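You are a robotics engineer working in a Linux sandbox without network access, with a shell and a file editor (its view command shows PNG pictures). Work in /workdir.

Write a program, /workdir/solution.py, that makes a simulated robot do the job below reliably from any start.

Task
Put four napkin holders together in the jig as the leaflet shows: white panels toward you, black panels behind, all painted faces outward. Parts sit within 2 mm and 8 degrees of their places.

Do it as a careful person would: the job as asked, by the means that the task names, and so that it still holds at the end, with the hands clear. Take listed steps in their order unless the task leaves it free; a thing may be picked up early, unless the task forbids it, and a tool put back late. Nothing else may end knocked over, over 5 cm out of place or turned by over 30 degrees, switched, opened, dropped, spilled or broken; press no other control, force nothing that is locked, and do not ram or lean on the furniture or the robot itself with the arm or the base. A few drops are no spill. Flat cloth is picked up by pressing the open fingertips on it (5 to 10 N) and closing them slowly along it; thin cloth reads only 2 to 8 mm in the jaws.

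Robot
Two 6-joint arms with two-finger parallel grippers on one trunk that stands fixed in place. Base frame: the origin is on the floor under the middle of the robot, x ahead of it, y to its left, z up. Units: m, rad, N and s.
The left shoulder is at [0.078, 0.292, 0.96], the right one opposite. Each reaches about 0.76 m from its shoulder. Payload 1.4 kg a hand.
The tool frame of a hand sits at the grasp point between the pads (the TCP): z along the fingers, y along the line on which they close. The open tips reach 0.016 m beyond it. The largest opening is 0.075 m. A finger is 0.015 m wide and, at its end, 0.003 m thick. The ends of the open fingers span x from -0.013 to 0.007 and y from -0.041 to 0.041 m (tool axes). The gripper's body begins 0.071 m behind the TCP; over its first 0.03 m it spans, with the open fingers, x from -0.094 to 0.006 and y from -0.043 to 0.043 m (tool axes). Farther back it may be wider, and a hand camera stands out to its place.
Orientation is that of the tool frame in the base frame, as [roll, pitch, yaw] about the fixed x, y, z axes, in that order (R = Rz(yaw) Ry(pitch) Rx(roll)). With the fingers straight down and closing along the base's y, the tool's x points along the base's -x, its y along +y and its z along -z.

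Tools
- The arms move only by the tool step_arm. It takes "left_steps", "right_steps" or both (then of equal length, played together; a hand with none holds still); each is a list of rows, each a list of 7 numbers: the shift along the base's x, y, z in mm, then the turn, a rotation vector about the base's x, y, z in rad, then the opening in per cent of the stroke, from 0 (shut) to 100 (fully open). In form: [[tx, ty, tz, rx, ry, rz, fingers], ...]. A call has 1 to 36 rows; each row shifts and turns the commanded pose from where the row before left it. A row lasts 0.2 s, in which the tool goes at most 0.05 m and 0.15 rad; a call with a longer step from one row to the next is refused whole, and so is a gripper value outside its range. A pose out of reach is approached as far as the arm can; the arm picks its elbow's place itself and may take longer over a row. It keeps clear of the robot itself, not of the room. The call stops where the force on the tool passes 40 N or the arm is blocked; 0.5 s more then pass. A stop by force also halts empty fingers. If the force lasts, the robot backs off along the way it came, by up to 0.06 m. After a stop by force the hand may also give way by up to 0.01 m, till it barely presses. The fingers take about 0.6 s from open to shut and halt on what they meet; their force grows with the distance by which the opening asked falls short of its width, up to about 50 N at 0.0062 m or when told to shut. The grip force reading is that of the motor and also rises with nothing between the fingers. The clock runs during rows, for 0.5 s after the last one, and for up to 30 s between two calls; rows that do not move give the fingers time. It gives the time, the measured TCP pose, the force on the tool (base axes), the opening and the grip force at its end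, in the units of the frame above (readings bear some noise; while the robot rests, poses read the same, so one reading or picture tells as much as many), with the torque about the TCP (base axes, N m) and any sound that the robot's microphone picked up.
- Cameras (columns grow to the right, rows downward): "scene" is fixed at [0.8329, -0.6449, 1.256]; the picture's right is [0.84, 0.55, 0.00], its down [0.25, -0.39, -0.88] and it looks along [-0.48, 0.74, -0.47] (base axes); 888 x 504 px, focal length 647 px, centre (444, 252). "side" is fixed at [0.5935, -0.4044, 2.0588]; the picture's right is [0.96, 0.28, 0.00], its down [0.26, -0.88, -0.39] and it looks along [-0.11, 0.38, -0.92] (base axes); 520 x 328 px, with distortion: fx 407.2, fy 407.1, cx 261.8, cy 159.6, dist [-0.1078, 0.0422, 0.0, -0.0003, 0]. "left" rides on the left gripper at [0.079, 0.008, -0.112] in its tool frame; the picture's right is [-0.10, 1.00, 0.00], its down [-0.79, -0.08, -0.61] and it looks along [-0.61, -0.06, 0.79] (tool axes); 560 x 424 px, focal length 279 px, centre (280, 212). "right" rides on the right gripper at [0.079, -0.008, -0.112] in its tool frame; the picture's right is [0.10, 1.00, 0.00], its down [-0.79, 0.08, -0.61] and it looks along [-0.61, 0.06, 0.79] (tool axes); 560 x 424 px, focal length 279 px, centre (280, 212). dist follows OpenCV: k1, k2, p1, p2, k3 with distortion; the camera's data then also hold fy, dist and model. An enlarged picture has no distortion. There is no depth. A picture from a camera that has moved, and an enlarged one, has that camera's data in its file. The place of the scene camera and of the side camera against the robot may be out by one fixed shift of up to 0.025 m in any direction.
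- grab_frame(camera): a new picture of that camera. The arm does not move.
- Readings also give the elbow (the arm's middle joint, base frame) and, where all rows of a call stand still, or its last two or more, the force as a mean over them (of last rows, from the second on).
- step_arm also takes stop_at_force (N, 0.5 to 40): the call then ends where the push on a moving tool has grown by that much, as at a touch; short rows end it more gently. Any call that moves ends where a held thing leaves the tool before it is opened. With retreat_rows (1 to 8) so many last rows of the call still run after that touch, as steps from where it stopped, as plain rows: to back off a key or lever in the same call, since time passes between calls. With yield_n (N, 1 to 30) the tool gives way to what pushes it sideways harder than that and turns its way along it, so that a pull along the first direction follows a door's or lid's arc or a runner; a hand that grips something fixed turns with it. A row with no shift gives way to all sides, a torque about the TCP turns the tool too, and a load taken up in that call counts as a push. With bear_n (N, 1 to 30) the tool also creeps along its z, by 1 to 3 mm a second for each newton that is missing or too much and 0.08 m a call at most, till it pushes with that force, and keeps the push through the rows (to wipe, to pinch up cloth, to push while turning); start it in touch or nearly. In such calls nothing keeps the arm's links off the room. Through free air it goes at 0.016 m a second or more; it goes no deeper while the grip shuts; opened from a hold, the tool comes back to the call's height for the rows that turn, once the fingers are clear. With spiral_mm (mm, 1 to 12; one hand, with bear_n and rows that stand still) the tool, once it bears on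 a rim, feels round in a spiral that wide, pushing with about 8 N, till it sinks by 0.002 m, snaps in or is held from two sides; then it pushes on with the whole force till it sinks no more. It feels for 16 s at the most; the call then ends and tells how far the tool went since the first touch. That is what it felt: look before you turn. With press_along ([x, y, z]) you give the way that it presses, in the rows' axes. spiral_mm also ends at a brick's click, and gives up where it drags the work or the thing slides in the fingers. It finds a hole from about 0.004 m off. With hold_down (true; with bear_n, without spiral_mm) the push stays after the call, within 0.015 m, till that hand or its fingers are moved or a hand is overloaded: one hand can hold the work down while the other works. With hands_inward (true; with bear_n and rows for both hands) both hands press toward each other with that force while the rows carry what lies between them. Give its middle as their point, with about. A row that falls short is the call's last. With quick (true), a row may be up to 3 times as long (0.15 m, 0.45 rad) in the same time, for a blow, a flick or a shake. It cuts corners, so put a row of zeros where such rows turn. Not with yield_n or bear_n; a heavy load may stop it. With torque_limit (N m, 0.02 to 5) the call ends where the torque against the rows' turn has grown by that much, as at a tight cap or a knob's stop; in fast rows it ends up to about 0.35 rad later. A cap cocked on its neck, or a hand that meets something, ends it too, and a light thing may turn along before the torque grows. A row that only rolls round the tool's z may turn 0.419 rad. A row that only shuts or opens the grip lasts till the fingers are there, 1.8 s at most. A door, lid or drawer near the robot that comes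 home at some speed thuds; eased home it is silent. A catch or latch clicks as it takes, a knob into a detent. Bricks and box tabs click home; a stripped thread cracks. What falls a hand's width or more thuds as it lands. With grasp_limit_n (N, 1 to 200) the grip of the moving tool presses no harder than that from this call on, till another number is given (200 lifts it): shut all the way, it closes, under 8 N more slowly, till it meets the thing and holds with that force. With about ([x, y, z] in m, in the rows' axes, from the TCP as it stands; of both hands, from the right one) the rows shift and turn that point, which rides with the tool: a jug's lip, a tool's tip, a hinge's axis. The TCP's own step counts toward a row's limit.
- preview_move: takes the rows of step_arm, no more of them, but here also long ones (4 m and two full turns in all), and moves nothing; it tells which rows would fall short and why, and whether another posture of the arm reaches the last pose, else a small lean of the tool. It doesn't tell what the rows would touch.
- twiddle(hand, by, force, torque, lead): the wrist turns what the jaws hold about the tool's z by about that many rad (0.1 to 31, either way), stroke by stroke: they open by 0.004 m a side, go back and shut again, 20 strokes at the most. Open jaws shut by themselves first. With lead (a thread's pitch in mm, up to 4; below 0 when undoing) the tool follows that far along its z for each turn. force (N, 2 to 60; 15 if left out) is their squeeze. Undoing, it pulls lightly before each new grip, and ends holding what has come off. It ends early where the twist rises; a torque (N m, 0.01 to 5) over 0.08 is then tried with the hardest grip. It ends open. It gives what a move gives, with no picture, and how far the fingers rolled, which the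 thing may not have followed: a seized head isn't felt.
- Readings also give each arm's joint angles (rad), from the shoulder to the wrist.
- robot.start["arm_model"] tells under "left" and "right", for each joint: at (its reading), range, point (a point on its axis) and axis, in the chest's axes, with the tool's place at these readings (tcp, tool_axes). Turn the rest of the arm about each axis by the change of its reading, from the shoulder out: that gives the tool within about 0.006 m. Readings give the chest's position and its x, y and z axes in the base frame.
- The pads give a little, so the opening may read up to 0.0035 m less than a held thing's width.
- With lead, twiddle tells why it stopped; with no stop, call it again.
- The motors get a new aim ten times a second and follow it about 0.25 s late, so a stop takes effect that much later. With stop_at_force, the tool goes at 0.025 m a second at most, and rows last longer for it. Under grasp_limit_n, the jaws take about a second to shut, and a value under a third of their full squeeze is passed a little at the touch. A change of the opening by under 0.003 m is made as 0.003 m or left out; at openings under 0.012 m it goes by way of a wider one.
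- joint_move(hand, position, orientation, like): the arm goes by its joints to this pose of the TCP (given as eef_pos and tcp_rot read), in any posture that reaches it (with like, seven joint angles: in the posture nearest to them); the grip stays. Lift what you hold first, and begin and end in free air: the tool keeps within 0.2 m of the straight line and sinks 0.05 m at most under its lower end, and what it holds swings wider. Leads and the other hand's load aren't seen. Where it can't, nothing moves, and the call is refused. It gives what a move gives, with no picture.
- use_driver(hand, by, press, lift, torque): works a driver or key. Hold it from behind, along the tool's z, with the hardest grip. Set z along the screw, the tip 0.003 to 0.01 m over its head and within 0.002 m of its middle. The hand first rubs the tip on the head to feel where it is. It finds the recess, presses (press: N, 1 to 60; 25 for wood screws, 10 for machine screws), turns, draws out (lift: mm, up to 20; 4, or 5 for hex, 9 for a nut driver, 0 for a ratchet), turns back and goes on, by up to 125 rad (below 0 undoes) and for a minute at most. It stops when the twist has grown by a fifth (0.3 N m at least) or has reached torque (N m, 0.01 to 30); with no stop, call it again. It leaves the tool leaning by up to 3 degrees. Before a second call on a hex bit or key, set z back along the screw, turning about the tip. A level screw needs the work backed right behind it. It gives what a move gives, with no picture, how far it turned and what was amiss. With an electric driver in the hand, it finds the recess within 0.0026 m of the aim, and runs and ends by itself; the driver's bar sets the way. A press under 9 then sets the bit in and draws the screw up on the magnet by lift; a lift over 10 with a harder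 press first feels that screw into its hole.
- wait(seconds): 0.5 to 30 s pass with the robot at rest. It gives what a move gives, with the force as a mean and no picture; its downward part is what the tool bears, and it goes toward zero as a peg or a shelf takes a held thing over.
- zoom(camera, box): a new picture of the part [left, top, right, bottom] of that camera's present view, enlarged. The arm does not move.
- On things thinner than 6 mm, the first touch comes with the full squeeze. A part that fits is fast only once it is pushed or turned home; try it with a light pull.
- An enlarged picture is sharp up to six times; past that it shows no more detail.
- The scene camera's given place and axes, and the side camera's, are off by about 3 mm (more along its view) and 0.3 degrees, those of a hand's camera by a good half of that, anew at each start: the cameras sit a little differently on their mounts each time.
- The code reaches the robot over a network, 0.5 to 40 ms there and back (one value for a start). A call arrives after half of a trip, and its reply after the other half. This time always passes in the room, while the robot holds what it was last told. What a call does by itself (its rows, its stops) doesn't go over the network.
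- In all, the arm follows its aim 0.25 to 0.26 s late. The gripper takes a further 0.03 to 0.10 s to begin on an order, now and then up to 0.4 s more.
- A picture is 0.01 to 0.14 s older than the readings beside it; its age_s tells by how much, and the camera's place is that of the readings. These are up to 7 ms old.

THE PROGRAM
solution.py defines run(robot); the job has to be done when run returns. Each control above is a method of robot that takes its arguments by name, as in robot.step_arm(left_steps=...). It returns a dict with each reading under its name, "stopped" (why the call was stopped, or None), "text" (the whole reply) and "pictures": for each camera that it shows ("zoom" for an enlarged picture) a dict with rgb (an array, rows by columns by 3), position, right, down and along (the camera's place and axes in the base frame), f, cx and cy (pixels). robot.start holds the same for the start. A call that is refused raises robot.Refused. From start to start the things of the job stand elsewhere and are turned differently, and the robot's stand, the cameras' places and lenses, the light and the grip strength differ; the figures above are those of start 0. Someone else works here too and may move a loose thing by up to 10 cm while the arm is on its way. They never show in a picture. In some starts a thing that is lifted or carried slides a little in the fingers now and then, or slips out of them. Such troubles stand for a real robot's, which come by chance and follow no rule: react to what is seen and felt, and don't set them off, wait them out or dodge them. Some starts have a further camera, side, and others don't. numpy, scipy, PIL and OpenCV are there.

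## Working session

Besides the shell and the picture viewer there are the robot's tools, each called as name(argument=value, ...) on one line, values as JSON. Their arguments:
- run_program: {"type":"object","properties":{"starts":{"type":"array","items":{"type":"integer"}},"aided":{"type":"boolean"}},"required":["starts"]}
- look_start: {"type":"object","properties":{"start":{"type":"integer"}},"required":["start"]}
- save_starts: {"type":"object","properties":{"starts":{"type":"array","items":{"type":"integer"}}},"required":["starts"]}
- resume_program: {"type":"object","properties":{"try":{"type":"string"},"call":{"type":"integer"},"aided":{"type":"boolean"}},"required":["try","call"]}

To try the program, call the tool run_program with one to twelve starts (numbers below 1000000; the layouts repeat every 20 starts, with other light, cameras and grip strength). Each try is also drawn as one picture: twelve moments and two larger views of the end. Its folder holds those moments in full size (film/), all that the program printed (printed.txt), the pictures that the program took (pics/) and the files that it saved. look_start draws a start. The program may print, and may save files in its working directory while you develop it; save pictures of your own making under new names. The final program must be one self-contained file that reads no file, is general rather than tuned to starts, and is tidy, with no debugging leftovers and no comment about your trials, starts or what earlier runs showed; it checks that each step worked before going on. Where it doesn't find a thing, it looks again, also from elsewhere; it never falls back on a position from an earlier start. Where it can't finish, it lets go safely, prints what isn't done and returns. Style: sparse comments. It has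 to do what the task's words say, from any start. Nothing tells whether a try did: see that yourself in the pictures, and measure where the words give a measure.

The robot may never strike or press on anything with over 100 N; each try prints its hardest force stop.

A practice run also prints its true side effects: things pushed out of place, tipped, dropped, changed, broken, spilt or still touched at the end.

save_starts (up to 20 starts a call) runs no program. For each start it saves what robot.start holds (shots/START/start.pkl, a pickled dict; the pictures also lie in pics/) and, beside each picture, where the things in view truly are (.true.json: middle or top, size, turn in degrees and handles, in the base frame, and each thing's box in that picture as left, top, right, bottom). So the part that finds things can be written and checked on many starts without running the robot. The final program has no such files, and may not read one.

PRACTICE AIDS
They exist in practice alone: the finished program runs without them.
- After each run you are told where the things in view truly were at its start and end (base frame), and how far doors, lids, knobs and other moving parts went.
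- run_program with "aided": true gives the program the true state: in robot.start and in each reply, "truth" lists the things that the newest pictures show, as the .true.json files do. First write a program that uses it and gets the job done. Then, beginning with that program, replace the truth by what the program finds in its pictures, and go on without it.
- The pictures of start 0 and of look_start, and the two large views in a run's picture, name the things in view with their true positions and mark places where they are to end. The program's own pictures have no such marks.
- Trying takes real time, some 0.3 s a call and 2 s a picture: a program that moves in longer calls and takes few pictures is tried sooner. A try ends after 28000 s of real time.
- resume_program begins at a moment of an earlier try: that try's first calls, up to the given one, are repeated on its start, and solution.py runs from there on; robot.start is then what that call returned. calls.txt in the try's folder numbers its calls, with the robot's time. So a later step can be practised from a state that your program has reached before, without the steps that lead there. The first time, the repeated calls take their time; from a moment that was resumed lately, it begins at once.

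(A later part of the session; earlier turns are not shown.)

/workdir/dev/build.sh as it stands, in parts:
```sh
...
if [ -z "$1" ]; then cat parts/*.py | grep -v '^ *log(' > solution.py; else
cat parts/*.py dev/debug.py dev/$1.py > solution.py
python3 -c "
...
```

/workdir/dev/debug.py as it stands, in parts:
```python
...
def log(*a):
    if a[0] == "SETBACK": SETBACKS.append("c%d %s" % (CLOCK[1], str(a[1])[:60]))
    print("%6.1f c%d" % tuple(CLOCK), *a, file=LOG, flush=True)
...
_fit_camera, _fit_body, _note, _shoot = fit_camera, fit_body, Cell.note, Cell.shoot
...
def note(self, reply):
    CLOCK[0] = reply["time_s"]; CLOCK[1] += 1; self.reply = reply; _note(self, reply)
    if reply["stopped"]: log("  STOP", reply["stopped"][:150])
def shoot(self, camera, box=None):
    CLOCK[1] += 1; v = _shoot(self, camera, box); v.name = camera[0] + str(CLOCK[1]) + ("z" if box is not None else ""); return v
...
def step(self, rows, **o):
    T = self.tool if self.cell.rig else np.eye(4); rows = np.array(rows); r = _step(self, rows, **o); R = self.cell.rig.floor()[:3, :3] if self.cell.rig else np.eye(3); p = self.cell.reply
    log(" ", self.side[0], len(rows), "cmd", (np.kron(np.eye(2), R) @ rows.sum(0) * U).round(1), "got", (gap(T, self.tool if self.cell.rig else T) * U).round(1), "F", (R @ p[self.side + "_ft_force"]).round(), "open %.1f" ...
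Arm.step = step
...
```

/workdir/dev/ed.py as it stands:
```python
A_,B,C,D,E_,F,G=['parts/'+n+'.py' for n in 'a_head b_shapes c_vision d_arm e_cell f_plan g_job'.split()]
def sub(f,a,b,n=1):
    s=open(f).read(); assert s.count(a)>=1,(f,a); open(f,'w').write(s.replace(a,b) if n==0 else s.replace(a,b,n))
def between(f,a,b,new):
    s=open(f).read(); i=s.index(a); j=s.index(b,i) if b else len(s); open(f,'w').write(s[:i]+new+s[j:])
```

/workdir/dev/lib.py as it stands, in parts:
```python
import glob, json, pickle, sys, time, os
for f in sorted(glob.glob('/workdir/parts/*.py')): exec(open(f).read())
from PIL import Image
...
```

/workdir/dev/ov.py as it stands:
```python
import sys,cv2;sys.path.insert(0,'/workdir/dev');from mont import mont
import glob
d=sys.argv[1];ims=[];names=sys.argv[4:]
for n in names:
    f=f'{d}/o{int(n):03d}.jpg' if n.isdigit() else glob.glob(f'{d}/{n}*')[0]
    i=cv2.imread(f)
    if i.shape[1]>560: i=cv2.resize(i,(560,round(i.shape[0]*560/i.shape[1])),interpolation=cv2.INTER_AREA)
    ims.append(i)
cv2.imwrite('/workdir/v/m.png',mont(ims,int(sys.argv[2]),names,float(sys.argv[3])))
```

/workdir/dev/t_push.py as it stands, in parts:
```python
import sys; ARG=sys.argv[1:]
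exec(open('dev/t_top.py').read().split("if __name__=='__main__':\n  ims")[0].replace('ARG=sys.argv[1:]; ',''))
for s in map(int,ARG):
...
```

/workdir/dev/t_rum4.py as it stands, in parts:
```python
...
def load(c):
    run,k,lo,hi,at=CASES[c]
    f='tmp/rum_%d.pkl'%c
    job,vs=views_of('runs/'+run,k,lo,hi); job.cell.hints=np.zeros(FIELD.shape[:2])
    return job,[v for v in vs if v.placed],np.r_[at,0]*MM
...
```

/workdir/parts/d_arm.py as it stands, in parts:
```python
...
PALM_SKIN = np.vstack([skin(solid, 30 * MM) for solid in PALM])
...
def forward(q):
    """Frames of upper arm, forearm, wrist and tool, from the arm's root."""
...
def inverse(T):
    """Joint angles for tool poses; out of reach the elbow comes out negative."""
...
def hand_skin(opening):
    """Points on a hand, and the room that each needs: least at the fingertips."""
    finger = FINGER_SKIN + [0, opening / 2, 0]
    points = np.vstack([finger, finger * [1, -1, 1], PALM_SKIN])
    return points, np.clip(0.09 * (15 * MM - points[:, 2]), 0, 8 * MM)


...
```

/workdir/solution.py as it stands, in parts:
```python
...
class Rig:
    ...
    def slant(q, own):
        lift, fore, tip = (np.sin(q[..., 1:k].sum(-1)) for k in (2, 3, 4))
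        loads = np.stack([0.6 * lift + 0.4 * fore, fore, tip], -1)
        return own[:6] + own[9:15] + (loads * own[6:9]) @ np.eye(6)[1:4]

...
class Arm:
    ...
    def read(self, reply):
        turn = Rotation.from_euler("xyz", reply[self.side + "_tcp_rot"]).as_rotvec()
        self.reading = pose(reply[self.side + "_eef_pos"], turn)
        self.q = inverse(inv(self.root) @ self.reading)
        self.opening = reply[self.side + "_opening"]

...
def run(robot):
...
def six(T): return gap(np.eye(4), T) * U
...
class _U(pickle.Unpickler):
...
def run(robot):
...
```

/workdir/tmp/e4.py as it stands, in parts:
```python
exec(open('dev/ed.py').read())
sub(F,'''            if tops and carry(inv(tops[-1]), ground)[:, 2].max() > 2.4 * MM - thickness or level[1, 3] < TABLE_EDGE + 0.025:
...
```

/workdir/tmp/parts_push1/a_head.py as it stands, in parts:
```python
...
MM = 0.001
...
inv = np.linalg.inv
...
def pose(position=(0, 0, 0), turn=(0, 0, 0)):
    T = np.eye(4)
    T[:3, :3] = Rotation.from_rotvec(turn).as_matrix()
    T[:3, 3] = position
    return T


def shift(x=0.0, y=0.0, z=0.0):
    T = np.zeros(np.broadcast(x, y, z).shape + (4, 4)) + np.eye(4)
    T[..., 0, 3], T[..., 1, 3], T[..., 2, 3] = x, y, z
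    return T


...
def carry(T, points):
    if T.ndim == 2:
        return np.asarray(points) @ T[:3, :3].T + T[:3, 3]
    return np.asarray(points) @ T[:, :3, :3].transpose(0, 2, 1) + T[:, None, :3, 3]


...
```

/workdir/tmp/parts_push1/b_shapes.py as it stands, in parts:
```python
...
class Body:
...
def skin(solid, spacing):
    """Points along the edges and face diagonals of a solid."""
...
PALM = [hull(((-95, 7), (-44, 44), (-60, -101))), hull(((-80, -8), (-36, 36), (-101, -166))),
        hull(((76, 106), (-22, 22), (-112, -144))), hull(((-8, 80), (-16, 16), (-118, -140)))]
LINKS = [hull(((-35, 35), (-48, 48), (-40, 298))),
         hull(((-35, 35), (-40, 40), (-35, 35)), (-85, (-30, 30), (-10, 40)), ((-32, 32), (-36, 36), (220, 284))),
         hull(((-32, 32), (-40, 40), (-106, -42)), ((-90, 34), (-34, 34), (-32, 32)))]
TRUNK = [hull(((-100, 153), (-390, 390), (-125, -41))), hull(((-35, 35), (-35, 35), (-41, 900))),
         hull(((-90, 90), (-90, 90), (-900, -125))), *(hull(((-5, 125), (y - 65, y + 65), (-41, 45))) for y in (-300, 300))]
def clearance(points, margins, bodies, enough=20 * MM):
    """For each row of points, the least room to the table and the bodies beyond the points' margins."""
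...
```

```bash
cd /workdir && sed -n '/ c86 PICK/,/ c158 CHOOSE/p' runs/043_start179/log.txt | grep -v "CHECKPOINT\|0.00 0 moved" | cut -c1-165 | awk 'NR<=62'; grep -n "STOP\|force" runs/043_start179/calls.txt | head -5 | cut -c1-300
```

```text
 168.6 c86 PICK left base 
 180.3 c88   r 50 cmd [  99.6 -395.2  230.2   -1.2    3.8   27.6] got [ 102.9 -396.   235.5   -3.6    5.4   27. ] F [ 0.  0. -1.] open 58.8 
 181.3 c89   r 2 cmd [-0.7 -0.7 -0.6  0.  -0.1  0.1] got [ 0.1 -0.7  0.  -0.1 -0.  -0. ] F [-0.  1.  1.] open 58.8 
 182.4 c90   l 3 cmd [0. 0. 0. 0. 0. 0.] got [-1.1 -0.3 -0.1  0.   0.1  0. ] F [1. 0. 1.] open 69.8 
 189.5 c91   l 33 cmd [  -5.2  -46.6 -223.9   -5.7   -2.6  -68.2] got [  -6.2  -44.8 -222.9   -5.8   -1.9  -68.3] F [-0.  1.  1.] open 69.8 
 189.5 c92   cam l92 0.80 160 [ 0.74 -0.19 -0.87 -0.25 -0.19  0.05] o103
 189.5 c93   fit base ['l93z'] 0.92 290 moved [-0.14 -0.02 -1.44  4.41 -1.13 -0.05] at [-375.17   45.86   21.19    0.25   -0.09   -1.43] o104
 189.5 c93   fit base ['l93z'] 0.89 278 moved [-0.31  0.04  0.25 -0.04 -0.15 -0.05] at [-374.94   45.81   20.69   -0.04   -0.15   -1.48] o105
 191.2 c94   l 3 cmd [ -0.6  -0.3 -30.9   4.5  -1.3  -0.2] got [  0.1  -0.5 -30.6   4.2  -1.8  -0.2] F [-1.  0.  2.] open 69.8 
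 191.2 c95   fit base ['l95z'] 0.88 299 moved [-0.47 -0.06  0.2   0.21  0.12  0.04] at [-375.41   45.75   20.89    0.17   -0.03   -1.44] o106
 192.1 c96   l 1 cmd [-1.2 -0.1 -0.4  0.3  0.6 -0. ] got [-1.6 -0.5 -1.2  0.7  0.8 -0. ] F [-0.  0.  0.] open 69.8 
 192.1 c97   fit base ['l97z'] 0.88 297 moved [ 0.09  0.1   0.31  0.03  0.11 -0.03] at [-375.32   45.86   21.19    0.2     0.08   -1.47] o107
 193.6 c98   l 4 cmd [  0.    0.3 -15.1  -0.2   0.   -0. ] got [  0.3   0.  -11.3  -0.   -0.1  -0.1] F [-1.  1.  0.] open 69.8 {'stop_at_force': 28}
 193.6 c99   fit base ['l99z'] 0.86 296 moved [-0.25 -0.08 -0.24 -0.05 -0.08  0.02] at [-375.58   45.78   20.96    0.14    0.01   -1.45] o108
 194.5 c100   l 1 cmd [-0.3  0.2 -3.9 -0.2  0.  -0. ] got [0. 0. 0. 0. 0. 0.] F [ 1. -0.  0.] open 69.8 {'stop_at_force': 28}
 194.5 c101   fit base ['l101z'] 0.85 293 moved [ 0.    0.04  0.02 -0.03  0.01  0.  ] at [-375.57   45.82   20.97    0.11    0.01   -1.44] o109
 195.3 c102   l 1 cmd [-0.3  0.2 -3.9 -0.2  0.  -0. ] got [-0.1 -0.1 -0.  -0.  -0.  -0. ] F [-0. -1.  1.] open 69.8 {'stop_at_force': 28}
 195.3 c103   fit base ['l103z'] 0.85 293 moved [-0.08 -0.07  0.09  0.02 -0.03 -0.  ] at [-375.65   45.75   21.07    0.14   -0.02   -1.45] o110
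 196.8 c104   l 3 cmd [0. 0. 0. 0. 0. 0.] got [-0.5  0.4  0.3 -0.3  0.1  0.1] F [-1. -0.  1.] open 48.4 
 197.7 c105 SETBACK a base part is no longer where it was
 197.7 c106   cam s106 0.93 351 [10.38  9.12 -6.06  0.11 -0.04  0.24] o111
 200.4 c107   l 9 cmd [24.8 91.7 83.9 12.8 -4.8 10.1] got [25.6 90.7 82.4 12.9 -4.7 10.1] F [-0. -1. -1.] open 0.0 
 205.3 c108   l 22 cmd [ -6.6 -68.2  24.4 -28.5   8.5  55.9] got [ -5.9 -66.6  27.3 -25.4   7.5  56.8] F [-1. -1. -0.] open 0.0 
 205.3 c109   cam l109 0.76 293 [-0.1   0.5  -0.77  0.01 -0.46 -0.01] o112
 205.3 c109   fit base ['l109'] 1.00 116 moved [-3.51 -2.15 14.66 -1.76  0.37 -1.22] at [-374.94   44.49   22.66   -1.76    0.37   -1.22] o115
 205.3 c109   fit base ['l109'] 1.00 116 moved [-0.25  0.01  0.34 -0.65  0.53  0.1 ] at [-375.2    44.5    23.01   -2.41    0.89   -1.11] o116
 205.3 c109   fit base ['l109'] 1.00 116 moved [ 0.15 -0.08  0.02  0.01 -0.   -0.  ] at [-374.91   44.59   22.03   -2.4     0.89   -1.11] o117
 205.3 c109 CHOOSE base [-374.91   44.59   22.03   -2.4     0.89   -1.11] [np.float64(49.5), np.float64(-57.6)] ('left', array([ -3.6 ,   0.  ,  12.31,   0.  , 167. 
 205.3 c109 PICK left base 
 208.5 c110   l 3 cmd [0. 0. 0. 0. 0. 0.] got [-0.4  0.6 -0.   0.1 -0.1  0.2] F [-0. -1.  0.] open 70.2 
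 213.5 c111   l 22 cmd [ 35.7  21.2   9.8  21.3 -19.7 -68.7] got [ 32.5  19.5   8.1  19.2 -17.2 -69.5] F [0. 3. 1.] open 70.2 
 215.7 c112   l 8 cmd [-49.6 -46.7 -77.6  -6.8   9.8   3.9] got [-48.9 -46.3 -76.   -6.7   9.7   3.7] F [0. 0. 1.] open 70.2 
 215.7 c113   cam l113 0.79 162 [ 0.88 -0.33 -0.3  -0.04 -0.01 -0.15] o118
 215.7 c114   fit base ['l114z'] 0.92 292 moved [-0.13  0.07 -0.92  2.58 -0.95 -0.06] at [-375.04   44.66   21.11    0.19   -0.03   -1.17] o119
 215.7 c114   fit base ['l114z'] 0.85 271 moved [-0.31  0.04  0.24 -0.03 -0.13 -0.01] at [-374.82   44.63   20.59   -0.02   -0.13   -1.19] o120
 217.2 c115   l 3 cmd [ -0.1   0.3 -30.5   2.5  -1.2   0.1] got [  1.    0.2 -30.7   2.4  -1.2   0.4] F [-1.  1.  1.] open 70.2 
 217.2 c116   fit base ['l116z'] 0.90 301 moved [ 0.25 -0.81  0.33  0.26  0.14 -0.12] at [-374.58   43.82   20.93    0.23    0.01   -1.31] o121
 218.7 c117   l 4 cmd [ -0.6  -0.3 -15.8   0.2   0.1  -0.2] got [-1.6  0.3 -9.9 -0.1  0.1  0.1] F [ 1. -1.  1.] open 70.2 {'stop_at_force': 28}
 218.7 c118   fit base ['l118z'] 0.87 301 moved [-0.89  0.62 -0.16 -0.12 -0.07  0.21] at [-375.47   44.44   20.77    0.11   -0.06   -1.1 ] o122
 219.6 c119   l 2 cmd [-0.1 -0.1 -6.1  0.2 -0.  -0.1] got [-0.1 -0.1 -0.  -0.  -0.   0. ] F [-0.  0.  1.] open 70.2 {'stop_at_force': 28}
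 219.6 c120   fit base ['l120z'] 0.87 299 moved [-0.15 -0.04  0.02 -0.02  0.07 -0.01] at [-375.62   44.4    20.78    0.09    0.02   -1.11] o123
 220.5 c121   l 2 cmd [-0.2 -0.1 -6.1  0.2  0.  -0.1] got [0. 0. 0. 0. 0. 0.] F [-0. -0.  1.] open 70.2 {'stop_at_force': 28}
 220.5 c122   fit base ['l122z'] 0.87 299 moved [ 0.09  0.03 -0.03 -0.06 -0.02  0.01] at [-375.53   44.43   20.75    0.03    0.     -1.1 ] o124
 221.6 c123   l 2 cmd [ 0.1 -0.   4.  -0.1 -0.   0.1] got [ 0.4 -0.1  3.2  0.1 -0.  -0.1] F [ 0.  0. -2.] open 70.2 
 221.6 c123 SETBACK the left arm is held back
 223.3 c124   l 6 cmd [ 0.   0.  44.8 -0.   0.  -0. ] got [-0.2  0.1 44.8 -0.1 -0.  -0. ] F [-0. -0. -0.] open 70.2 
 223.3 c124 CHOOSE base [-375.53   44.43   20.75    0.03    0.     -1.1 ] [np.float64(45.5), np.float64(-54.7)] ('left', array([ -9.34,   0.  ,  12.49,   0.  , 160.5
 223.3 c124 PICK left base 
 225.1 c125   l 3 cmd [0. 0. 0. 0. 0. 0.] got [ 0.7  1.   1.2  0.1 -0.1  0. ] F [-0. -1.  0.] open 61.2 
 226.7 c126   l 5 cmd [ 6.5 51.4 15.6 10.8 -3.   7.7] got [ 5.8 49.3 14.2 10.4 -2.9  7.4] F [-0. -1. -0.] open 61.2 
 228.8 c127   l 8 cmd [-13.1 -50.2 -24.6  -9.9  -3.2  -8.1] got [-13.1 -48.7 -24.7  -9.5  -3.2  -7.6] F [0. 1. 1.] open 61.2 
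 229.7 c128   l 2 cmd [ 0.1 -1.4  0.3 -0.5 -0.2 -0.5] got [ 0.3 -1.7  0.5 -0.5 -0.2 -0.5] F [ 1.  1. -1.] open 61.2 
 229.7 c129   cam l129 0.74 161 [ 0.01 -0.11 -0.2  -0.13 -0.01  0.05] o125
 229.7 c130   fit base ['l130z'] 0.89 295 moved [ 0.45 -0.02  0.4   0.18 -0.02 -0.06] at [-375.09   44.42   21.15    0.21   -0.01   -1.16] o126
 229.7 c130   fit base ['l130z'] 0.88 291 moved [-0.33  0.04  0.2   0.02 -0.11 -0.04] at [-374.73   44.41   20.61    0.02   -0.11   -1.19] o127
 231.1 c131   l 2 cmd [  0.5   0.2 -29.1   0.   -0.1  -0.1] got [  0.5   0.3 -28.2  -0.    0.1  -0.1] F [-0.  0.  1.] open 61.2 
 231.1 c132   fit base ['l132z'] 0.66 195 moved [-0.16 -0.4   0.21  0.08  0.2  -0.15] at [-374.89   44.     20.81    0.09    0.1    -1.34] o128
 232.6 c133   l 4 cmd [  0.1  -0.1 -16.8   0.1   0.   -0.2] got [ -1.   -0.3 -11.6  -0.1   0.1  -0.3] F [0. 0. 2.] open 61.2 {'stop_at_force': 28}
 232.6 c134   fit base ['l134z'] 0.70 211 moved [-0.78  0.37  0.06  0.07 -0.01  0.19] at [-375.68   44.37   20.88    0.17    0.09   -1.16] o129
 233.7 c135   l 2 cmd [ 0.2  0.2 -5.1  0.2 -0.   0.1] got [-0.   0.   0.   0.   0.1  0.1] F [-1. -1. -0.] open 61.2 {'stop_at_force': 28}
 233.7 c136   fit base ['l136z'] 0.70 209 moved [ 0.03  0.04  0.   -0.01  0.04  0.04] at [-375.64   44.41   20.88    0.15    0.13   -1.11] o130
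 234.8 c137   l 2 cmd [ 0.3  0.2 -5.1  0.1 -0.   0.1] got [-0.1 -0.1 -0.  -0.  -0.  -0. ] F [ 1. -0.  1.] open 61.2 {'stop_at_force': 28}
```

```bash
cd /workdir && sed -n '/ c196 PICK/,/ c213 CHOOSE/p' runs/043_start162/log.txt | grep -v "CHECKPOINT\|0.00 0 moved" | cut -c1-165 | head -24
```

```text
 355.2 c196 PICK right base 
 357.6 c197   r 3 cmd [0. 0. 0. 0. 0. 0.] got [ 0.1  0.2 -0.4 -0.1 -0.2  0.2] F [-0. -1. -0.] open 70.0 
 360.5 c198   r 12 cmd [  5.1  70.5 -14.7  11.6  13.3   0. ] got [  3.   66.6 -17.   11.8  13.1  -2. ] F [-1. -2. -1.] open 70.0 
 367.1 c199   r 29 cmd [ 85.6 -67.7 -51.4  -5.6  31.9  -3.3] got [ 73.1 -69.7 -46.4  -3.4  33.6  -5. ] F [-4. -4.  0.] open 70.0 
 368.0 c200   r 2 cmd [-0.1 -0.9  1.3  0.  -0.  -0.1] got [-1.6 -3.2 -0.5 -0.4  0.3  0. ] F [-4. -4. -0.] open 70.0 
 368.0 c201   cam r201 0.88 129 [-4.18  1.7   1.14 -0.59  0.15  0.48] o163
 368.0 c202   fit base ['r202z'] 1.00 280 moved [ 0.73  0.42 -4.18  0.21  2.73  0.92] at [ 344.26 -158.22    2.78    1.27    0.7   154.7 ] o164
 368.0 c202   fit base ['r202z'] 0.57 181 moved [-0.79 -0.05 -0.02 -0.    0.02 -0.12] at [ 344.79 -158.82    5.51    0.03    0.01  154.58] o165
 369.6 c203   r 3 cmd [ 11.1   1.3 -30.2   1.2   0.4   0.4] got [ 12.    3.  -29.3   1.8   0.    0. ] F [4. 5. 1.] open 70.0 
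 369.6 c204   fit base ['r204z'] 1.00 290 moved [ 2.19  1.31 -0.25  0.01  0.78 -0.09] at [ 346.45 -156.91    2.53    1.05    0.23  154.61] o166
 370.6 c205   r 1 cmd [ 0.8  0.2 -1.6 -0.3  1.3  0.2] got [3.4 3.1 1.3 0.7 0.5 0.2] F [-3. -3.  2.] open 70.0 
 370.6 c206   fit base ['r206z'] 0.17 42 moved [ 0.75  7.81  1.95  5.55  2.76 -1.15] at [ 347.2  -149.1     4.48    6.43   -6.39  153.27] o167
 370.6 c206   fit base ['r206z'] 0.98 333 moved [11.85 12.15 13.89  2.11 -1.92 -0.01] at [ 358.3  -144.76   16.42   -0.9    -3.21  154.59] o168
 370.6 c206 SETBACK the right arm does not reach
 372.4 c207   STOP stopped in row 5 (right hand): the force on the tool passed its limit at 40 N (the readings are from after the stop); the commanded pose is now th
 372.4 c207   r 7 cmd [ 3.6  3.8 52.9  1.1 -1.1  0. ] got [ 0.7  0.2 -7.1 -0.2  0.1 -0.1] F [-5. -4. -3.] open 70.0 
 372.4 c207 CHOOSE base [ 358.3  -144.76   16.42   -0.9    -3.21  154.59] [np.float64(-39.0)] ('right', array([   7.01,   -0.  ,   12.44, -175.39,    0.  ,   40.49])
 372.4 c207 PICK right base 
 375.3 c208   r 10 cmd [ 37.   40.3  76.7  15.5 -10.2   4.6] got [ 41.8  43.2  69.7  15.9 -10.4   3.9] F [3. 3. 0.] open 70.0 
 384.7 c210   r 42 cmd [ -45.1  -24.4  -27.6   33.1    7.8 -178.4] got [-42.4 -29.1 -20.5 -44.9 -16.5 172.4] F [-3. -6.  0.] open 70.0 
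 385.8 c211   r 3 cmd [-1.  -1.2 -1.7  0.5 -0.1 -0. ] got [-2.7 -3.  -2.9 -0.1  0.2  0. ] F [4. 3. 0.] open 70.0 
 385.8 c212   cam r212 1.00 146 [-2.06  0.63  1.37  0.07 -0.   -0.03] o169
 385.8 c213   fit base ['r213z'] 0.05 17 moved [-3.01  1.43 -4.23  2.5   8.99  1.27] at [ 355.29 -143.32   12.19   12.07   -3.87  155.26] o170
 385.8 c213   fit base ['r213z'] 1.00 254 moved [-13.35 -14.   -10.44  -2.3    1.3   -0.33] at [ 344.95 -158.76    5.97    0.14    0.29  154.29] o171
```

```bash
cd /workdir && sed -n '203,208p' runs/043_start162/calls.txt | cut -c1-260; python3 - <<'E'
import sys,os; sys.argv=sys.argv[:1]; os.chdir('/workdir/tmp')
src=open('/workdir/runs/043_start162/solution.py').read(); exec(src.split('def run(robot):\n    DUMP')[0])
for k in ('k0196','k0207','k0213'):
    job,clock=_U(open('/workdir/runs/043_start162/%s.pkl'%k,'rb')).load(); a=job.cell.arms[1]; own=job.cell.rig.state[a.block]
    print(k,a.q,'slant',job.cell.rig.slant(a.q,own),six(a.reading))
E
grep -n "pushed\|62\|stop" runs/043_start179/calls.txt | grep -v step_arm | head -3;  sed -n '/ c137 /,/ c158 CHOOSE/p' runs/043_start179/log.txt | grep " cmd \|STOP" | cut -c1-165; grep -c STOP runs/043_start179/log.txt
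```

```text
203 369.6 s step_arm
204 369.6 s zoom
205 370.6 s step_arm
206 370.6 s zoom
207 372.4 s step_arm
208 375.3 s step_arm
k0196 [ 0.4   0.63  1.52  0.6   0.69 -1.8 ] slant [-0.03  0.03 -0.03  0.1  -0.02 -0.03] [ 541.9  -246.2   879.9   136.65  -82.49   64.42]
k0207 [ 0.02  1.29  0.34  1.42 -0.09 -1.88] slant [-0.01  0.03 -0.03  0.11 -0.03 -0.02] [ 621.3  -316.2   777.8  -140.68   99.96   -1.47]
k0213 [0.06 1.12 0.49 1.24 0.45 1.27] slant [-0.01  0.03 -0.03  0.11 -0.03 -0.02] [ 625.5  -300.    826.     89.87  121.44  -14.16]
62:62 141.5 s grab_frame
170:170 262.9 s zoom
 234.8 c137   l 2 cmd [ 0.3  0.2 -5.1  0.1 -0.   0.1] got [-0.1 -0.1 -0.  -0.  -0.  -0. ] F [ 1. -0.  1.] open 61.2 {'stop_at_force': 28}
 236.5 c139   l 3 cmd [0. 0. 0. 0. 0. 0.] got [ 0.2 -0.4 -0.2 -0.  -0.4  0.1] F [ 1. -0.  2.] open 0.0 
 238.0 c140   l 3 cmd [0. 0. 0. 0. 0. 0.] got [ 0.3 -0.2  0.3  0.   0.   0. ] F [ 0. -0.  0.] open 60.8 
 239.7 c141   l 6 cmd [-0.  -0.  44.8 -0.1  0.  -0. ] got [-0.4 -0.2 44.3  0.1 -0.   0.1] F [-0. -2. -1.] open 60.8 
 241.3 c142   l 3 cmd [0. 0. 0. 0. 0. 0.] got [ 0.2  0.1  0.  -0.   0.  -0.1] F [1. 0. 0.] open 69.8 
 242.4 c143   l 3 cmd [ 8.3  0.7 -4.5  0.1  0.3  0.1] got [ 8.3  0.9 -4.5  0.1  0.3 -0.1] F [-1. -1.  1.] open 69.8 
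 243.8 c146   l 2 cmd [  0.4   0.6 -29.3   0.1  -0.   -0.3] got [  0.1   1.4 -28.4  -0.1   0.   -0.5] F [ 2. -0.  2.] open 69.8 
 244.9 c148   l 4 cmd [ -0.3  -0.1 -16.8   0.1  -0.    0.2] got [ 0.6 -0.8 -2.6 -0.1  0.  -0.1] F [-1.  1. -1.] open 69.8 {'stop_at_force': 28}
 245.8 c149   l 2 cmd [ 0.1 -0.4  3.9 -0.   0.  -0.1] got [-0.3  0.3  2.8  0.1 -0.   0. ] F [ 0.  0. -1.] open 69.8 
 247.6 c150   l 4 cmd [17.2 35.5 24.4 11.5 -4.2 -4.8] got [17.1 34.9 23.9 11.2 -3.9 -4.5] F [-0.  2. -1.] open 69.8 
 249.3 c151   l 6 cmd [ -9.4 -34.7   3.3 -11.6  -2.5   4.1] got [ -9.9 -34.2   3.8 -10.9  -2.4   3.8] F [ 0.  0. -1.] open 69.8 
 250.2 c152   l 2 cmd [ 1.2 -0.7  0.2 -0.5 -0.1  0.4] got [ 1.1 -1.   0.4 -0.5 -0.2  0.5] F [-1. -0.  0.] open 69.8 
 251.6 c155   l 2 cmd [  0.9   0.2 -28.9  -0.   -0.   -0.2] got [  1.6   0.3 -13.6  -0.   -0.   -0. ] F [-0. -1.  1.] open 69.8 
 252.5 c157   l 2 cmd [ -0.1  -0.2 -15.3   0.1   0.   -0.2] got [-0.1 -0.1 -0.  -0.  -0.  -0. ] F [-1.  0. -1.] open 69.8 
 253.4 c158   l 2 cmd [-0.1 -0.2  4.2 -0.  -0.   0.1] got [-0.1 -0.6  3.8 -0.1  0.   0.1] F [-0.  1. -1.] open 69.8 
0
```

```bash
cd /workdir && sed -n '/ c272 PICK/,/ c286 CHOOSE/p' runs/043_start179/log.txt | grep -v "CHECKPOINT\|0.00 0 moved" | cut -c1-165 | head -14; grep -i "force\|stop" runs/043_start179/printed.txt | head; grep -n "F \[" runs/043_start179/log.txt | awk -F'F \\[' '{split($2,a,"]"); n=split(a[1],b," "); m=0; for(i=1;i<=n;i++){m+=b[i]*b[i]}; if(m>120) print substr($0,1,170)}'; python3 dev/ov.py runs/043_start162 3 1 166 168 171
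```

```text
 446.1 c272 PICK left base 
 457.4 c274   r 48 cmd [ 111.4 -278.8  242.6   -2.2   18.6   26.9] got [ 112.7 -279.8  241.7   -5.9   18.7   26.5] F [ 1.  1. -0.] open 58.8 
 458.7 c275   l 3 cmd [0. 0. 0. 0. 0. 0.] got [ 0.  -0.   0.1 -0.1 -0.1 -0. ] F [ 1. -1. -0.] open 69.6 
 467.4 c277   l 38 cmd [ 425.3 -258.4 -238.3   12.8  -20.9  -67.4] got [ 425.5 -249.2 -239.7   14.8  -23.2  -65.8] F [-0.  1.  1.] open 69.6 
 467.4 c278   cam l278 1.00 440 [-1.37  1.43 -1.29  0.34  0.33 -0.19] o213
 467.4 c279   fit base ['l279z'] 0.00 1 moved [ 0.13  0.41 -0.02  0.13  0.27  0.05] at [  60.64 -159.89    6.34   -0.02   -0.01    0.15] o214
 467.4 c279   fit base ['l279z'] 0.00 1 moved [ 0.04  0.39 -0.1   0.08  0.06  0.02] at [  60.55 -159.9     6.26   -0.07   -0.22    0.13] o215
 467.4 c279 SETBACK a base part is no longer where it was
 467.4 c280   cam s280 0.93 313 [11.2  10.82 -6.12  0.08 -0.04  0.33] o216
 477.1 c282   l 38 cmd [-425.1  258.6  236.   -13.    21.    67.4] got [-423.4  248.7  238.8  -14.5   22.8   66.3] F [-0. -2. -1.] open 69.6 
 478.0 c283   l 2 cmd [-0.3  0.6  1.3 -0.4  0.1 -0.1] got [-0.5  0.6  1.  -0.3  0.1  0. ] F [-0. -1. -1.] open 69.6 
 485.2 c284   r 33 cmd [ -80.9  259.5 -150.2    6.4   24.5  -38.8] got [ -82.3  259.3 -152.7    7.    20.8  -39.5] F [-1. -1.  0.] open 58.8 
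 486.1 c285   r 2 cmd [-0.3  1.1 -1.  -0.4  0.  -0.6] got [-1.6  1.7 -1.1 -0.2  0.2 -0.7] F [-1. -1.  0.] open 58.8 
 486.1 c286   cam r286 0.98 250 [ 0.51  0.03  0.37  0.1   0.12 -0.19] o217
```

View /workdir/v/m.png

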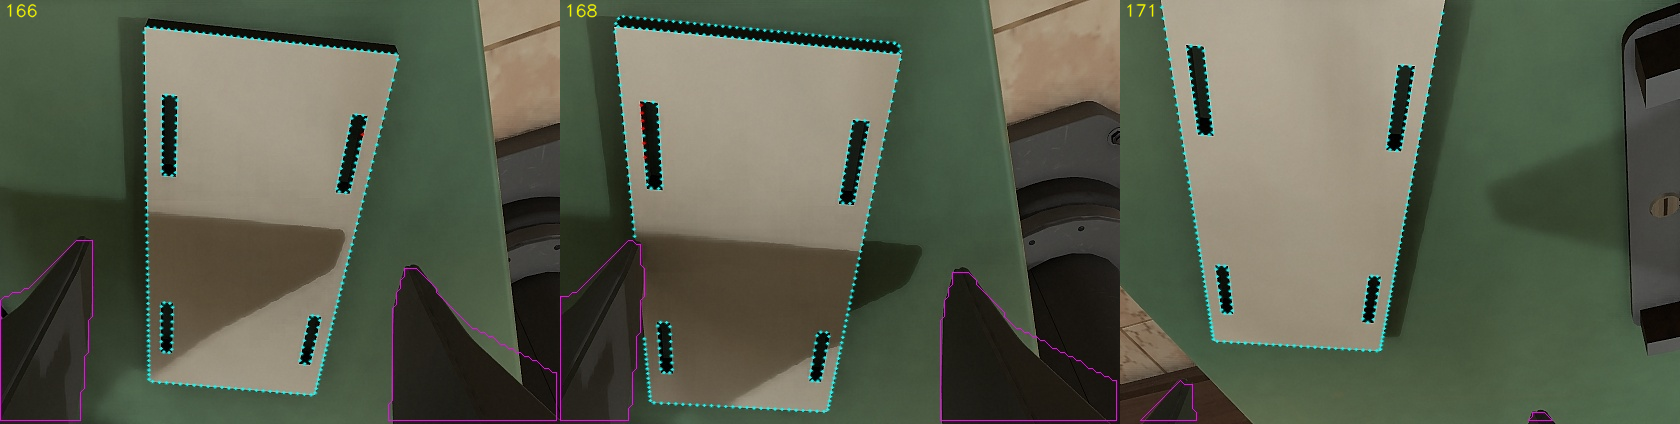

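```bash
cd /workdir && python3 - <<'E'
exec(open('dev/ed.py').read())
s=open('dev/debug.py').read()
a='''self.reply = reply; _note(self, reply)
    if reply["stopped"]: log("  STOP", reply["stopped"][:150])'''
assert a in s
s=s.replace(a,'''self.reply = reply
    if reply["stopped"]: log("  STOP", reply["stopped"][:150])
    _note(self, reply)''')
s=s.replace('''"open %.1f" % (self.opening * 1e3), o or "")''','''"open %.1f" % (self.opening * 1e3), "e%.2f/%.2f" % (self.q[2], p[self.side + "_joint angles"][3]), o or "")''')
open('dev/debug.py','w').write(s)
E
cat > solution.py <<'E'
def run(robot):
    s=robot.start
    print({k:v for k,v in s.items() if k in('right_joint angles','right_eef_pos','right_elbow','stopped','left_joint angles','left_ft_force')})
E
```

```text
(no output)
```

resume_program(try="043_start162", call=203)

```text
start 162: the program ran to its end; ended at 370 s after 0 calls; force stops 0; side effects: none; picture: runs/044_start162/film.png
truly, at the start (base frame, m): white panel middle [0.257, 0.158, 0.783], turned -45.0 degrees; white panel middle [0.291, 0.192, 0.783], turned -45.0 degrees; white panel middle [0.324, 0.226, 0.783], turned -45.0 degrees; white panel middle [0.358, 0.26, 0.783], turned -45.0 degrees; white base middle [0.437, 0.162, 0.759], turned -116.0 degrees; white base middle [0.354, 0.347, 0.743], turned -23.0 degrees; black panel middle [0.582, -0.168, 0.783], turned -45.0 degrees; black panel middle [0.616, -0.134, 0.783], turned -45.0 degrees; black panel middle [0.65, -0.1, 0.783], turned -45.0 degrees; black panel middle [0.683, -0.066, 0.783], turned -45.0 degrees; white base middle [0.559, -0.26, 0.743], turned -125.0 degrees; white base middle [0.72, -0.305, 0.756], turned -87.0 degrees; leaflet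 middle [0.688, 0.185, 0.873], turned -52.0 degrees
truly, at the end (base frame, m): white panel middle [0.257, 0.158, 0.783], turned -45.0 degrees; white panel middle [0.291, 0.192, 0.783], turned -45.0 degrees; white panel middle [0.324, 0.226, 0.783], turned -45.0 degrees; white panel middle [0.358, 0.26, 0.783], turned -45.0 degrees; white base middle [0.393, 0.059, 0.755], turned 135.0 degrees; white base middle [0.549, 0.033, 0.755], turned -45.0 degrees; black panel middle [0.582, -0.168, 0.783], turned -45.0 degrees; black panel middle [0.616, -0.134, 0.783], turned -45.0 degrees; black panel middle [0.65, -0.1, 0.783], turned -45.0 degrees; black panel middle [0.683, -0.066, 0.783], turned -45.0 degrees; white base middle [0.483, -0.032, 0.755], turned 135.0 degrees; white base middle [0.602, -0.31, 0.743], turned -71.0 degrees
{'stopped': None, 'left_ft_force': [0.7, -0.3, 1.6], 'left_joint angles': [-0.353, -0.202, 0.0, 1.733, 1.365, 1.576, -0.005], 'right_eef_pos': [0.6157, -0.3156, 0.7833], 'right_joint angles': [0.023, 1.225, 0.0, 0.688, 1.136, 1.489, -1.876], 'right_elbow': [0.328, -0.294, 1.05]}
```

resume_program(try="043_start162", call=205)

```text
start 162: the program ran to its end; ended at 371 s after 0 calls; force stops 0; side effects: none; picture: runs/045_start162/film.png
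truly, at the start (base frame, m): white panel middle [0.257, 0.158, 0.783], turned -45.0 degrees; white panel middle [0.291, 0.192, 0.783], turned -45.0 degrees; white panel middle [0.324, 0.226, 0.783], turned -45.0 degrees; white panel middle [0.358, 0.26, 0.783], turned -45.0 degrees; white base middle [0.437, 0.162, 0.759], turned -116.0 degrees; white base middle [0.354, 0.347, 0.743], turned -23.0 degrees; black panel middle [0.582, -0.168, 0.783], turned -45.0 degrees; black panel middle [0.616, -0.134, 0.783], turned -45.0 degrees; black panel middle [0.65, -0.1, 0.783], turned -45.0 degrees; black panel middle [0.683, -0.066, 0.783], turned -45.0 degrees; white base middle [0.559, -0.26, 0.743], turned -125.0 degrees; white base middle [0.72, -0.305, 0.756], turned -87.0 degrees; leaflet middle [0.688, 0.185, 0.873], turned -52.0 degrees
truly, at the end (base frame, m): white panel middle [0.257, 0.158, 0.783], turned -45.0 degrees; white panel middle [0.291, 0.192, 0.783], turned -45.0 degrees; white panel middle [0.324, 0.226, 0.783], turned -45.0 degrees; white panel middle [0.358, 0.26, 0.783], turned -45.0 degrees; white base middle [0.393, 0.059, 0.755], turned 135.0 degrees; white base middle [0.549, 0.033, 0.755], turned -45.0 degrees; black panel middle [0.582, -0.168, 0.783], turned -45.0 degrees; black panel middle [0.616, -0.134, 0.783], turned -45.0 degrees; black panel middle [0.65, -0.1, 0.783], turned -45.0 degrees; black panel middle [0.683, -0.066, 0.783], turned -45.0 degrees; white base middle [0.483, -0.032, 0.755], turned 135.0 degrees; white base middle [0.602, -0.31, 0.743], turned -71.0 degrees
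{'stopped': None, 'left_ft_force': [0.7, -0.3, 1.6], 'left_joint angles': [-0.353, -0.202, 0.0, 1.733, 1.365, 1.576, -0.005], 'right_eef_pos': [0.6205, -0.3157, 0.7848], 'right_joint angles': [0.017, 1.267, 0.0, 0.593, 1.187, 1.475, -1.885], 'right_elbow': [0.332, -0.295, 1.039]}
```

```bash
cd /workdir && cat > solution.py <<'E'
def run(robot):
    print(robot.start["text"][:900])
E
sed -n '104,106p' runs/043_start179/calls.txt
```

```text
104 196.8 s step_arm
105 197.7 s step_arm
106 197.7 s grab_frame
```

resume_program(try="043_start179", call=105)

```text
start 179: the program ran to its end; ended at 198 s after 0 calls; force stops 1, the hardest at 62 N; side effects: nh base1 is still touched; picture: runs/046_start179/film.png
truly, at the start (base frame, m): white panel middle [0.257, 0.158, 0.783], turned -45.0 degrees; white panel middle [0.291, 0.192, 0.783], turned -45.0 degrees; white panel middle [0.324, 0.226, 0.783], turned -45.0 degrees; white panel middle [0.358, 0.26, 0.783], turned -45.0 degrees; white base middle [0.436, 0.117, 0.759], turned -99.0 degrees; white base middle [0.237, 0.344, 0.758], turned -46.0 degrees; black panel middle [0.582, -0.168, 0.783], turned -45.0 degrees; black panel middle [0.616, -0.134, 0.783], turned -45.0 degrees; black panel middle [0.65, -0.1, 0.783], turned -45.0 degrees; black panel middle [0.683, -0.066, 0.783], turned -45.0 degrees; white base middle [0.495, -0.075, 0.759], turned 173.0 degrees; white base middle [0.804, -0.26, 0.751], turned 69.0 degrees; leaflet middle [0.582, 0.251, 0.873], turned -37.0 degrees
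truly, at the end (base frame, m): white panel middle [0.257, 0.158, 0.783], turned -45.0 degrees; white panel middle [0.291, 0.192, 0.783], turned -45.0 degrees; white panel middle [0.324, 0.226, 0.783], turned -45.0 degrees; white panel middle [0.358, 0.26, 0.783], turned -45.0 degrees; white base middle [0.393, 0.059, 0.755], turned -45.0 degrees; white base middle [0.237, 0.343, 0.758], turned -46.0 degrees; black panel middle [0.582, -0.168, 0.783], turned -45.0 degrees; black panel middle [0.616, -0.134, 0.783], turned -45.0 degrees; black panel middle [0.65, -0.1, 0.783], turned -45.0 degrees; black panel middle [0.683, -0.066, 0.783], turned -45.0 degrees; white base middle [0.484, -0.032, 0.755], turned 135.0 degrees; white base middle [0.804, -0.26, 0.751], turned 69.0 degrees; leaflet middle [0.582, 0.251, 0.873], turned -37.0 degrees
time_s: 197.7
left_eef_pos: [0.2339, 0.3503, 0.7784]
left_tcp_rot: [3.124, 0.248, 2.288]
left_ft_force: [-0.3, 0.2, 0.4]
left_moment: [0.0, 0.0, 0.03]
left_opening: 0.0
left_grasp_force: 41.6
left_joint angles: [-0.264, -0.014, 0.0, 2.74, 0.288, 1.358, -1.101]
left_elbow: [0.0761, 0.3039, 1.224]
right_eef_pos: [0.2719, -0.378, 1.0428]
right_tcp_rot: [3.142, 0.239, 2.789]
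right_ft_force: [0.3, 0.3, 0.2]
right_moment: [0.02, -0.01, -0.01]
right_opening: 0.0588
right_grasp_force: 0.2
right_joint angles: [-0.353, -0.195, 0.0, 1.735, 1.363, 1.573, 0.0]
right_elbow: [0.0301, -0.289, 1.219]
left joints allow a turn about the tool's z of: [0.873, 0.0]
chest position: [-0.0001, -0.0, 0.9598]
chest axes: [[1.0, 0.0, 0.0], [0.0, 1.0, 0.0], [0.0, 0.0, 1.0]]
stops so far: 1, the hardest at 62 N
stopped in row 2 (left hand): the force on the tool passed its limit at 62 N (the readings are from after t
```

```bash
cd /workdir && cat > dev/t_guard.py <<'E'
import sys,os,glob,re; ARG=sys.argv[1:]; sys.argv=sys.argv[:1]; os.chdir('/workdir/tmp')
src=''.join(open(f).read() for f in sorted(glob.glob('/workdir/parts/*.py')))+open('/workdir/dev/debug.py').read(); exec(src)
def report(root,q,opening=0.06):
    *links,tool=(root@T for T in forward(q)); trunk=[Body([s],shift(z=0.96)) for s in TRUNK]
    sets={'tips':carry(tool,hand_skin(opening)[0][:-len(PALM_SKIN)]),**{'palm%d'%k:carry(tool,skin(s,.01)) for k,s in enumerate(PALM)},'fore':carry(links[1],skin(LINKS[1],.01)),'wrist':carry(links[2],skin(LINKS[2],.01))}
    out=[]
    for n,P in sets.items():
        c=[clearance((P+[0,0,1])[None],0,[Body(b.solids,shift(z=1)@b.T)],.2)[0]/MM for b in trunk+[Body([LINKS[0]],links[0])][:n!='fore']]
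        out.append('%s %.0f(%d)'%(n,min(c),np.argmin(c)))
    return ' '.join(out)
if __name__=='__main__':
  root=shift(0.06,0.3,0.96)
  T=pose([0.2339,0.3503,0.7784],Rotation.from_euler('xyz',[3.124,0.248,2.288]).as_rotvec()); q=inverse(inv(root)@T); print(q,report(root,q))
  for k,dz in (('k0124',-.048),('k0141',-.045),('k0149',-.003),('k0158',-.004)):
    job,clock=_U(open('/workdir/runs/043_start179/%s.pkl'%k,'rb')).load(); a=job.cell.arms[0]; q=inverse(inv(a.root)@shift(z=dz)@a.reading); print(k,q,report(a.root,q))
    print('    true',report(a.root,q+job.cell.rig.slant(q,job.cell.rig.state[a.block])))
E
python3 dev/t_guard.py; sed -n '/ c158 PICK/,/HOLD/p' runs/043_start179/log.txt | grep " cmd " | cut -c1-150; grep -l "held back" runs/0[34]*/log.txt | wc -l; grep -h "held back" runs/0[34]*/log.txt | wc -l
```

```text
[ 0.27 -0.01  2.5   0.53  0.21  1.1 ] tips 18(0) palm0 26(0) palm1 33(0) palm2 21(0) palm3 16(0) fore 51(4) wrist 41(0)
k0124 [ 0.25 -0.01  2.49  0.54  0.22  1.08] tips 20(0) palm0 28(0) palm1 36(0) palm2 17(0) palm3 16(0) fore 54(4) wrist 45(0)
    true tips 16(0) palm0 24(0) palm1 34(0) palm2 13(0) palm3 9(0) fore 53(4) wrist 43(0)
k0141 [ 0.38 -0.06  2.55  0.51  0.34  1.2 ] tips 11(0) palm0 15(0) palm1 18(0) palm2 28(0) palm3 13(0) fore 36(4) wrist 22(0)
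    true tips 6(0) palm0 11(0) palm1 16(0) palm2 24(0) palm3 8(0) fore 36(4) wrist 20(0)
k0149 [ 0.33 -0.09  2.51  0.56  0.33  1.17] tips 18(0) palm0 23(0) palm1 28(0) palm2 24(0) palm3 17(0) fore 45(4) wrist 33(0)
    true tips 13(0) palm0 19(0) palm1 26(0) palm2 20(0) palm3 11(0) fore 45(4) wrist 31(0)
k0158 [ 0.38 -0.19  2.51  0.62  0.44  1.19] tips 20(0) palm0 22(0) palm1 28(0) palm2 22(0) palm3 15(0) fore 46(4) wrist 30(0)
    true tips 16(0) palm0 18(0) palm1 25(0) palm2 18(0) palm3 10(0) fore 46(4) wrist 29(0)
 255.2 c159   l 3 cmd [0. 0. 0. 0. 0. 0.] got [-0.2  0.5  0.1 -0.  -0.3 -0. ] F [-0. -0. -0.] open 60.8 
 256.7 c160   l 5 cmd [18.3 24.4 31.9  4.9 -1.  -2.6] got [19.2 23.7 31.6  4.7 -0.9 -2.6] F [ 0.  0. -0.] open 60.8 
 258.0 c161   l 4 cmd [-36.6 -23.2 -22.7  -4.2   7.8   2.6] got [-36.8 -22.9 -21.4  -4.    7.5   2.4] F [ 1. -0.  0.] open 60.8 
 259.0 c162   l 2 cmd [ 0.5 -0.4 -0.5 -0.2  0.3  0. ] got [ 0.3 -1.2 -1.1 -0.3  0.4 -0.1] F [-2. -1. -1.] open 60.8 
 260.4 c165   l 2 cmd [  0.2   0.6 -28.4   0.   -0.1   0.1] got [  0.6   1.6 -26.7  -0.    0.   -0. ] F [-0.  0.  1.] open 60.8 
 261.3 c167   l 1 cmd [-0.8 -0.2 -1.1  0.2 -0.   0.1] got [-0.3  0.5 -1.8 -0.1  0.   0.1] F [-0. -1.  2.] open 60.8 
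 262.8 c169   l 4 cmd [ -0.8  -0.2 -15.6   0.3  -0.    0.1] got [ -1.6  -1.4 -12.4   0.3  -0.1   0. ] F [ 0. -0.  1.] open 60.8 {'stop_at_force': 28}
 263.7 c171   l 1 cmd [ 0.1  0.4 -3.3 -0.   0.   0.1] got [ 0.  -0.  -0.   0.   0.   0.2] F [-0. -0.  1.] open 60.8 {'stop_at_force': 28}
 264.6 c173   l 1 cmd [ 0.2  0.4 -3.4 -0.   0.   0.1] got [0. 0. 0. 0. 0. 0.] F [-0.  0.  1.] open 60.8 {'stop_at_force': 28}
 266.2 c175   l 3 cmd [0. 0. 0. 0. 0. 0.] got [ 0.2 -0.2  0.  -0.  -0.  -0.2] F [-0. -1.  1.] open 48.6 
 267.7 c176   l 5 cmd [-0.  -0.  17.9 -0.   0.  -0. ] got [-0.2 -0.8 16.8 -0.1  0.   0. ] F [-0. -0. -1.] open 48.6 
 268.6 c177   l 2 cmd [ 0.2  0.9 28.1  0.   0.  -0. ] got [ 0.1  0.6 28.4  0.  -0.   0. ] F [ 0.  1. -2.] open 48.6 
5
9
```

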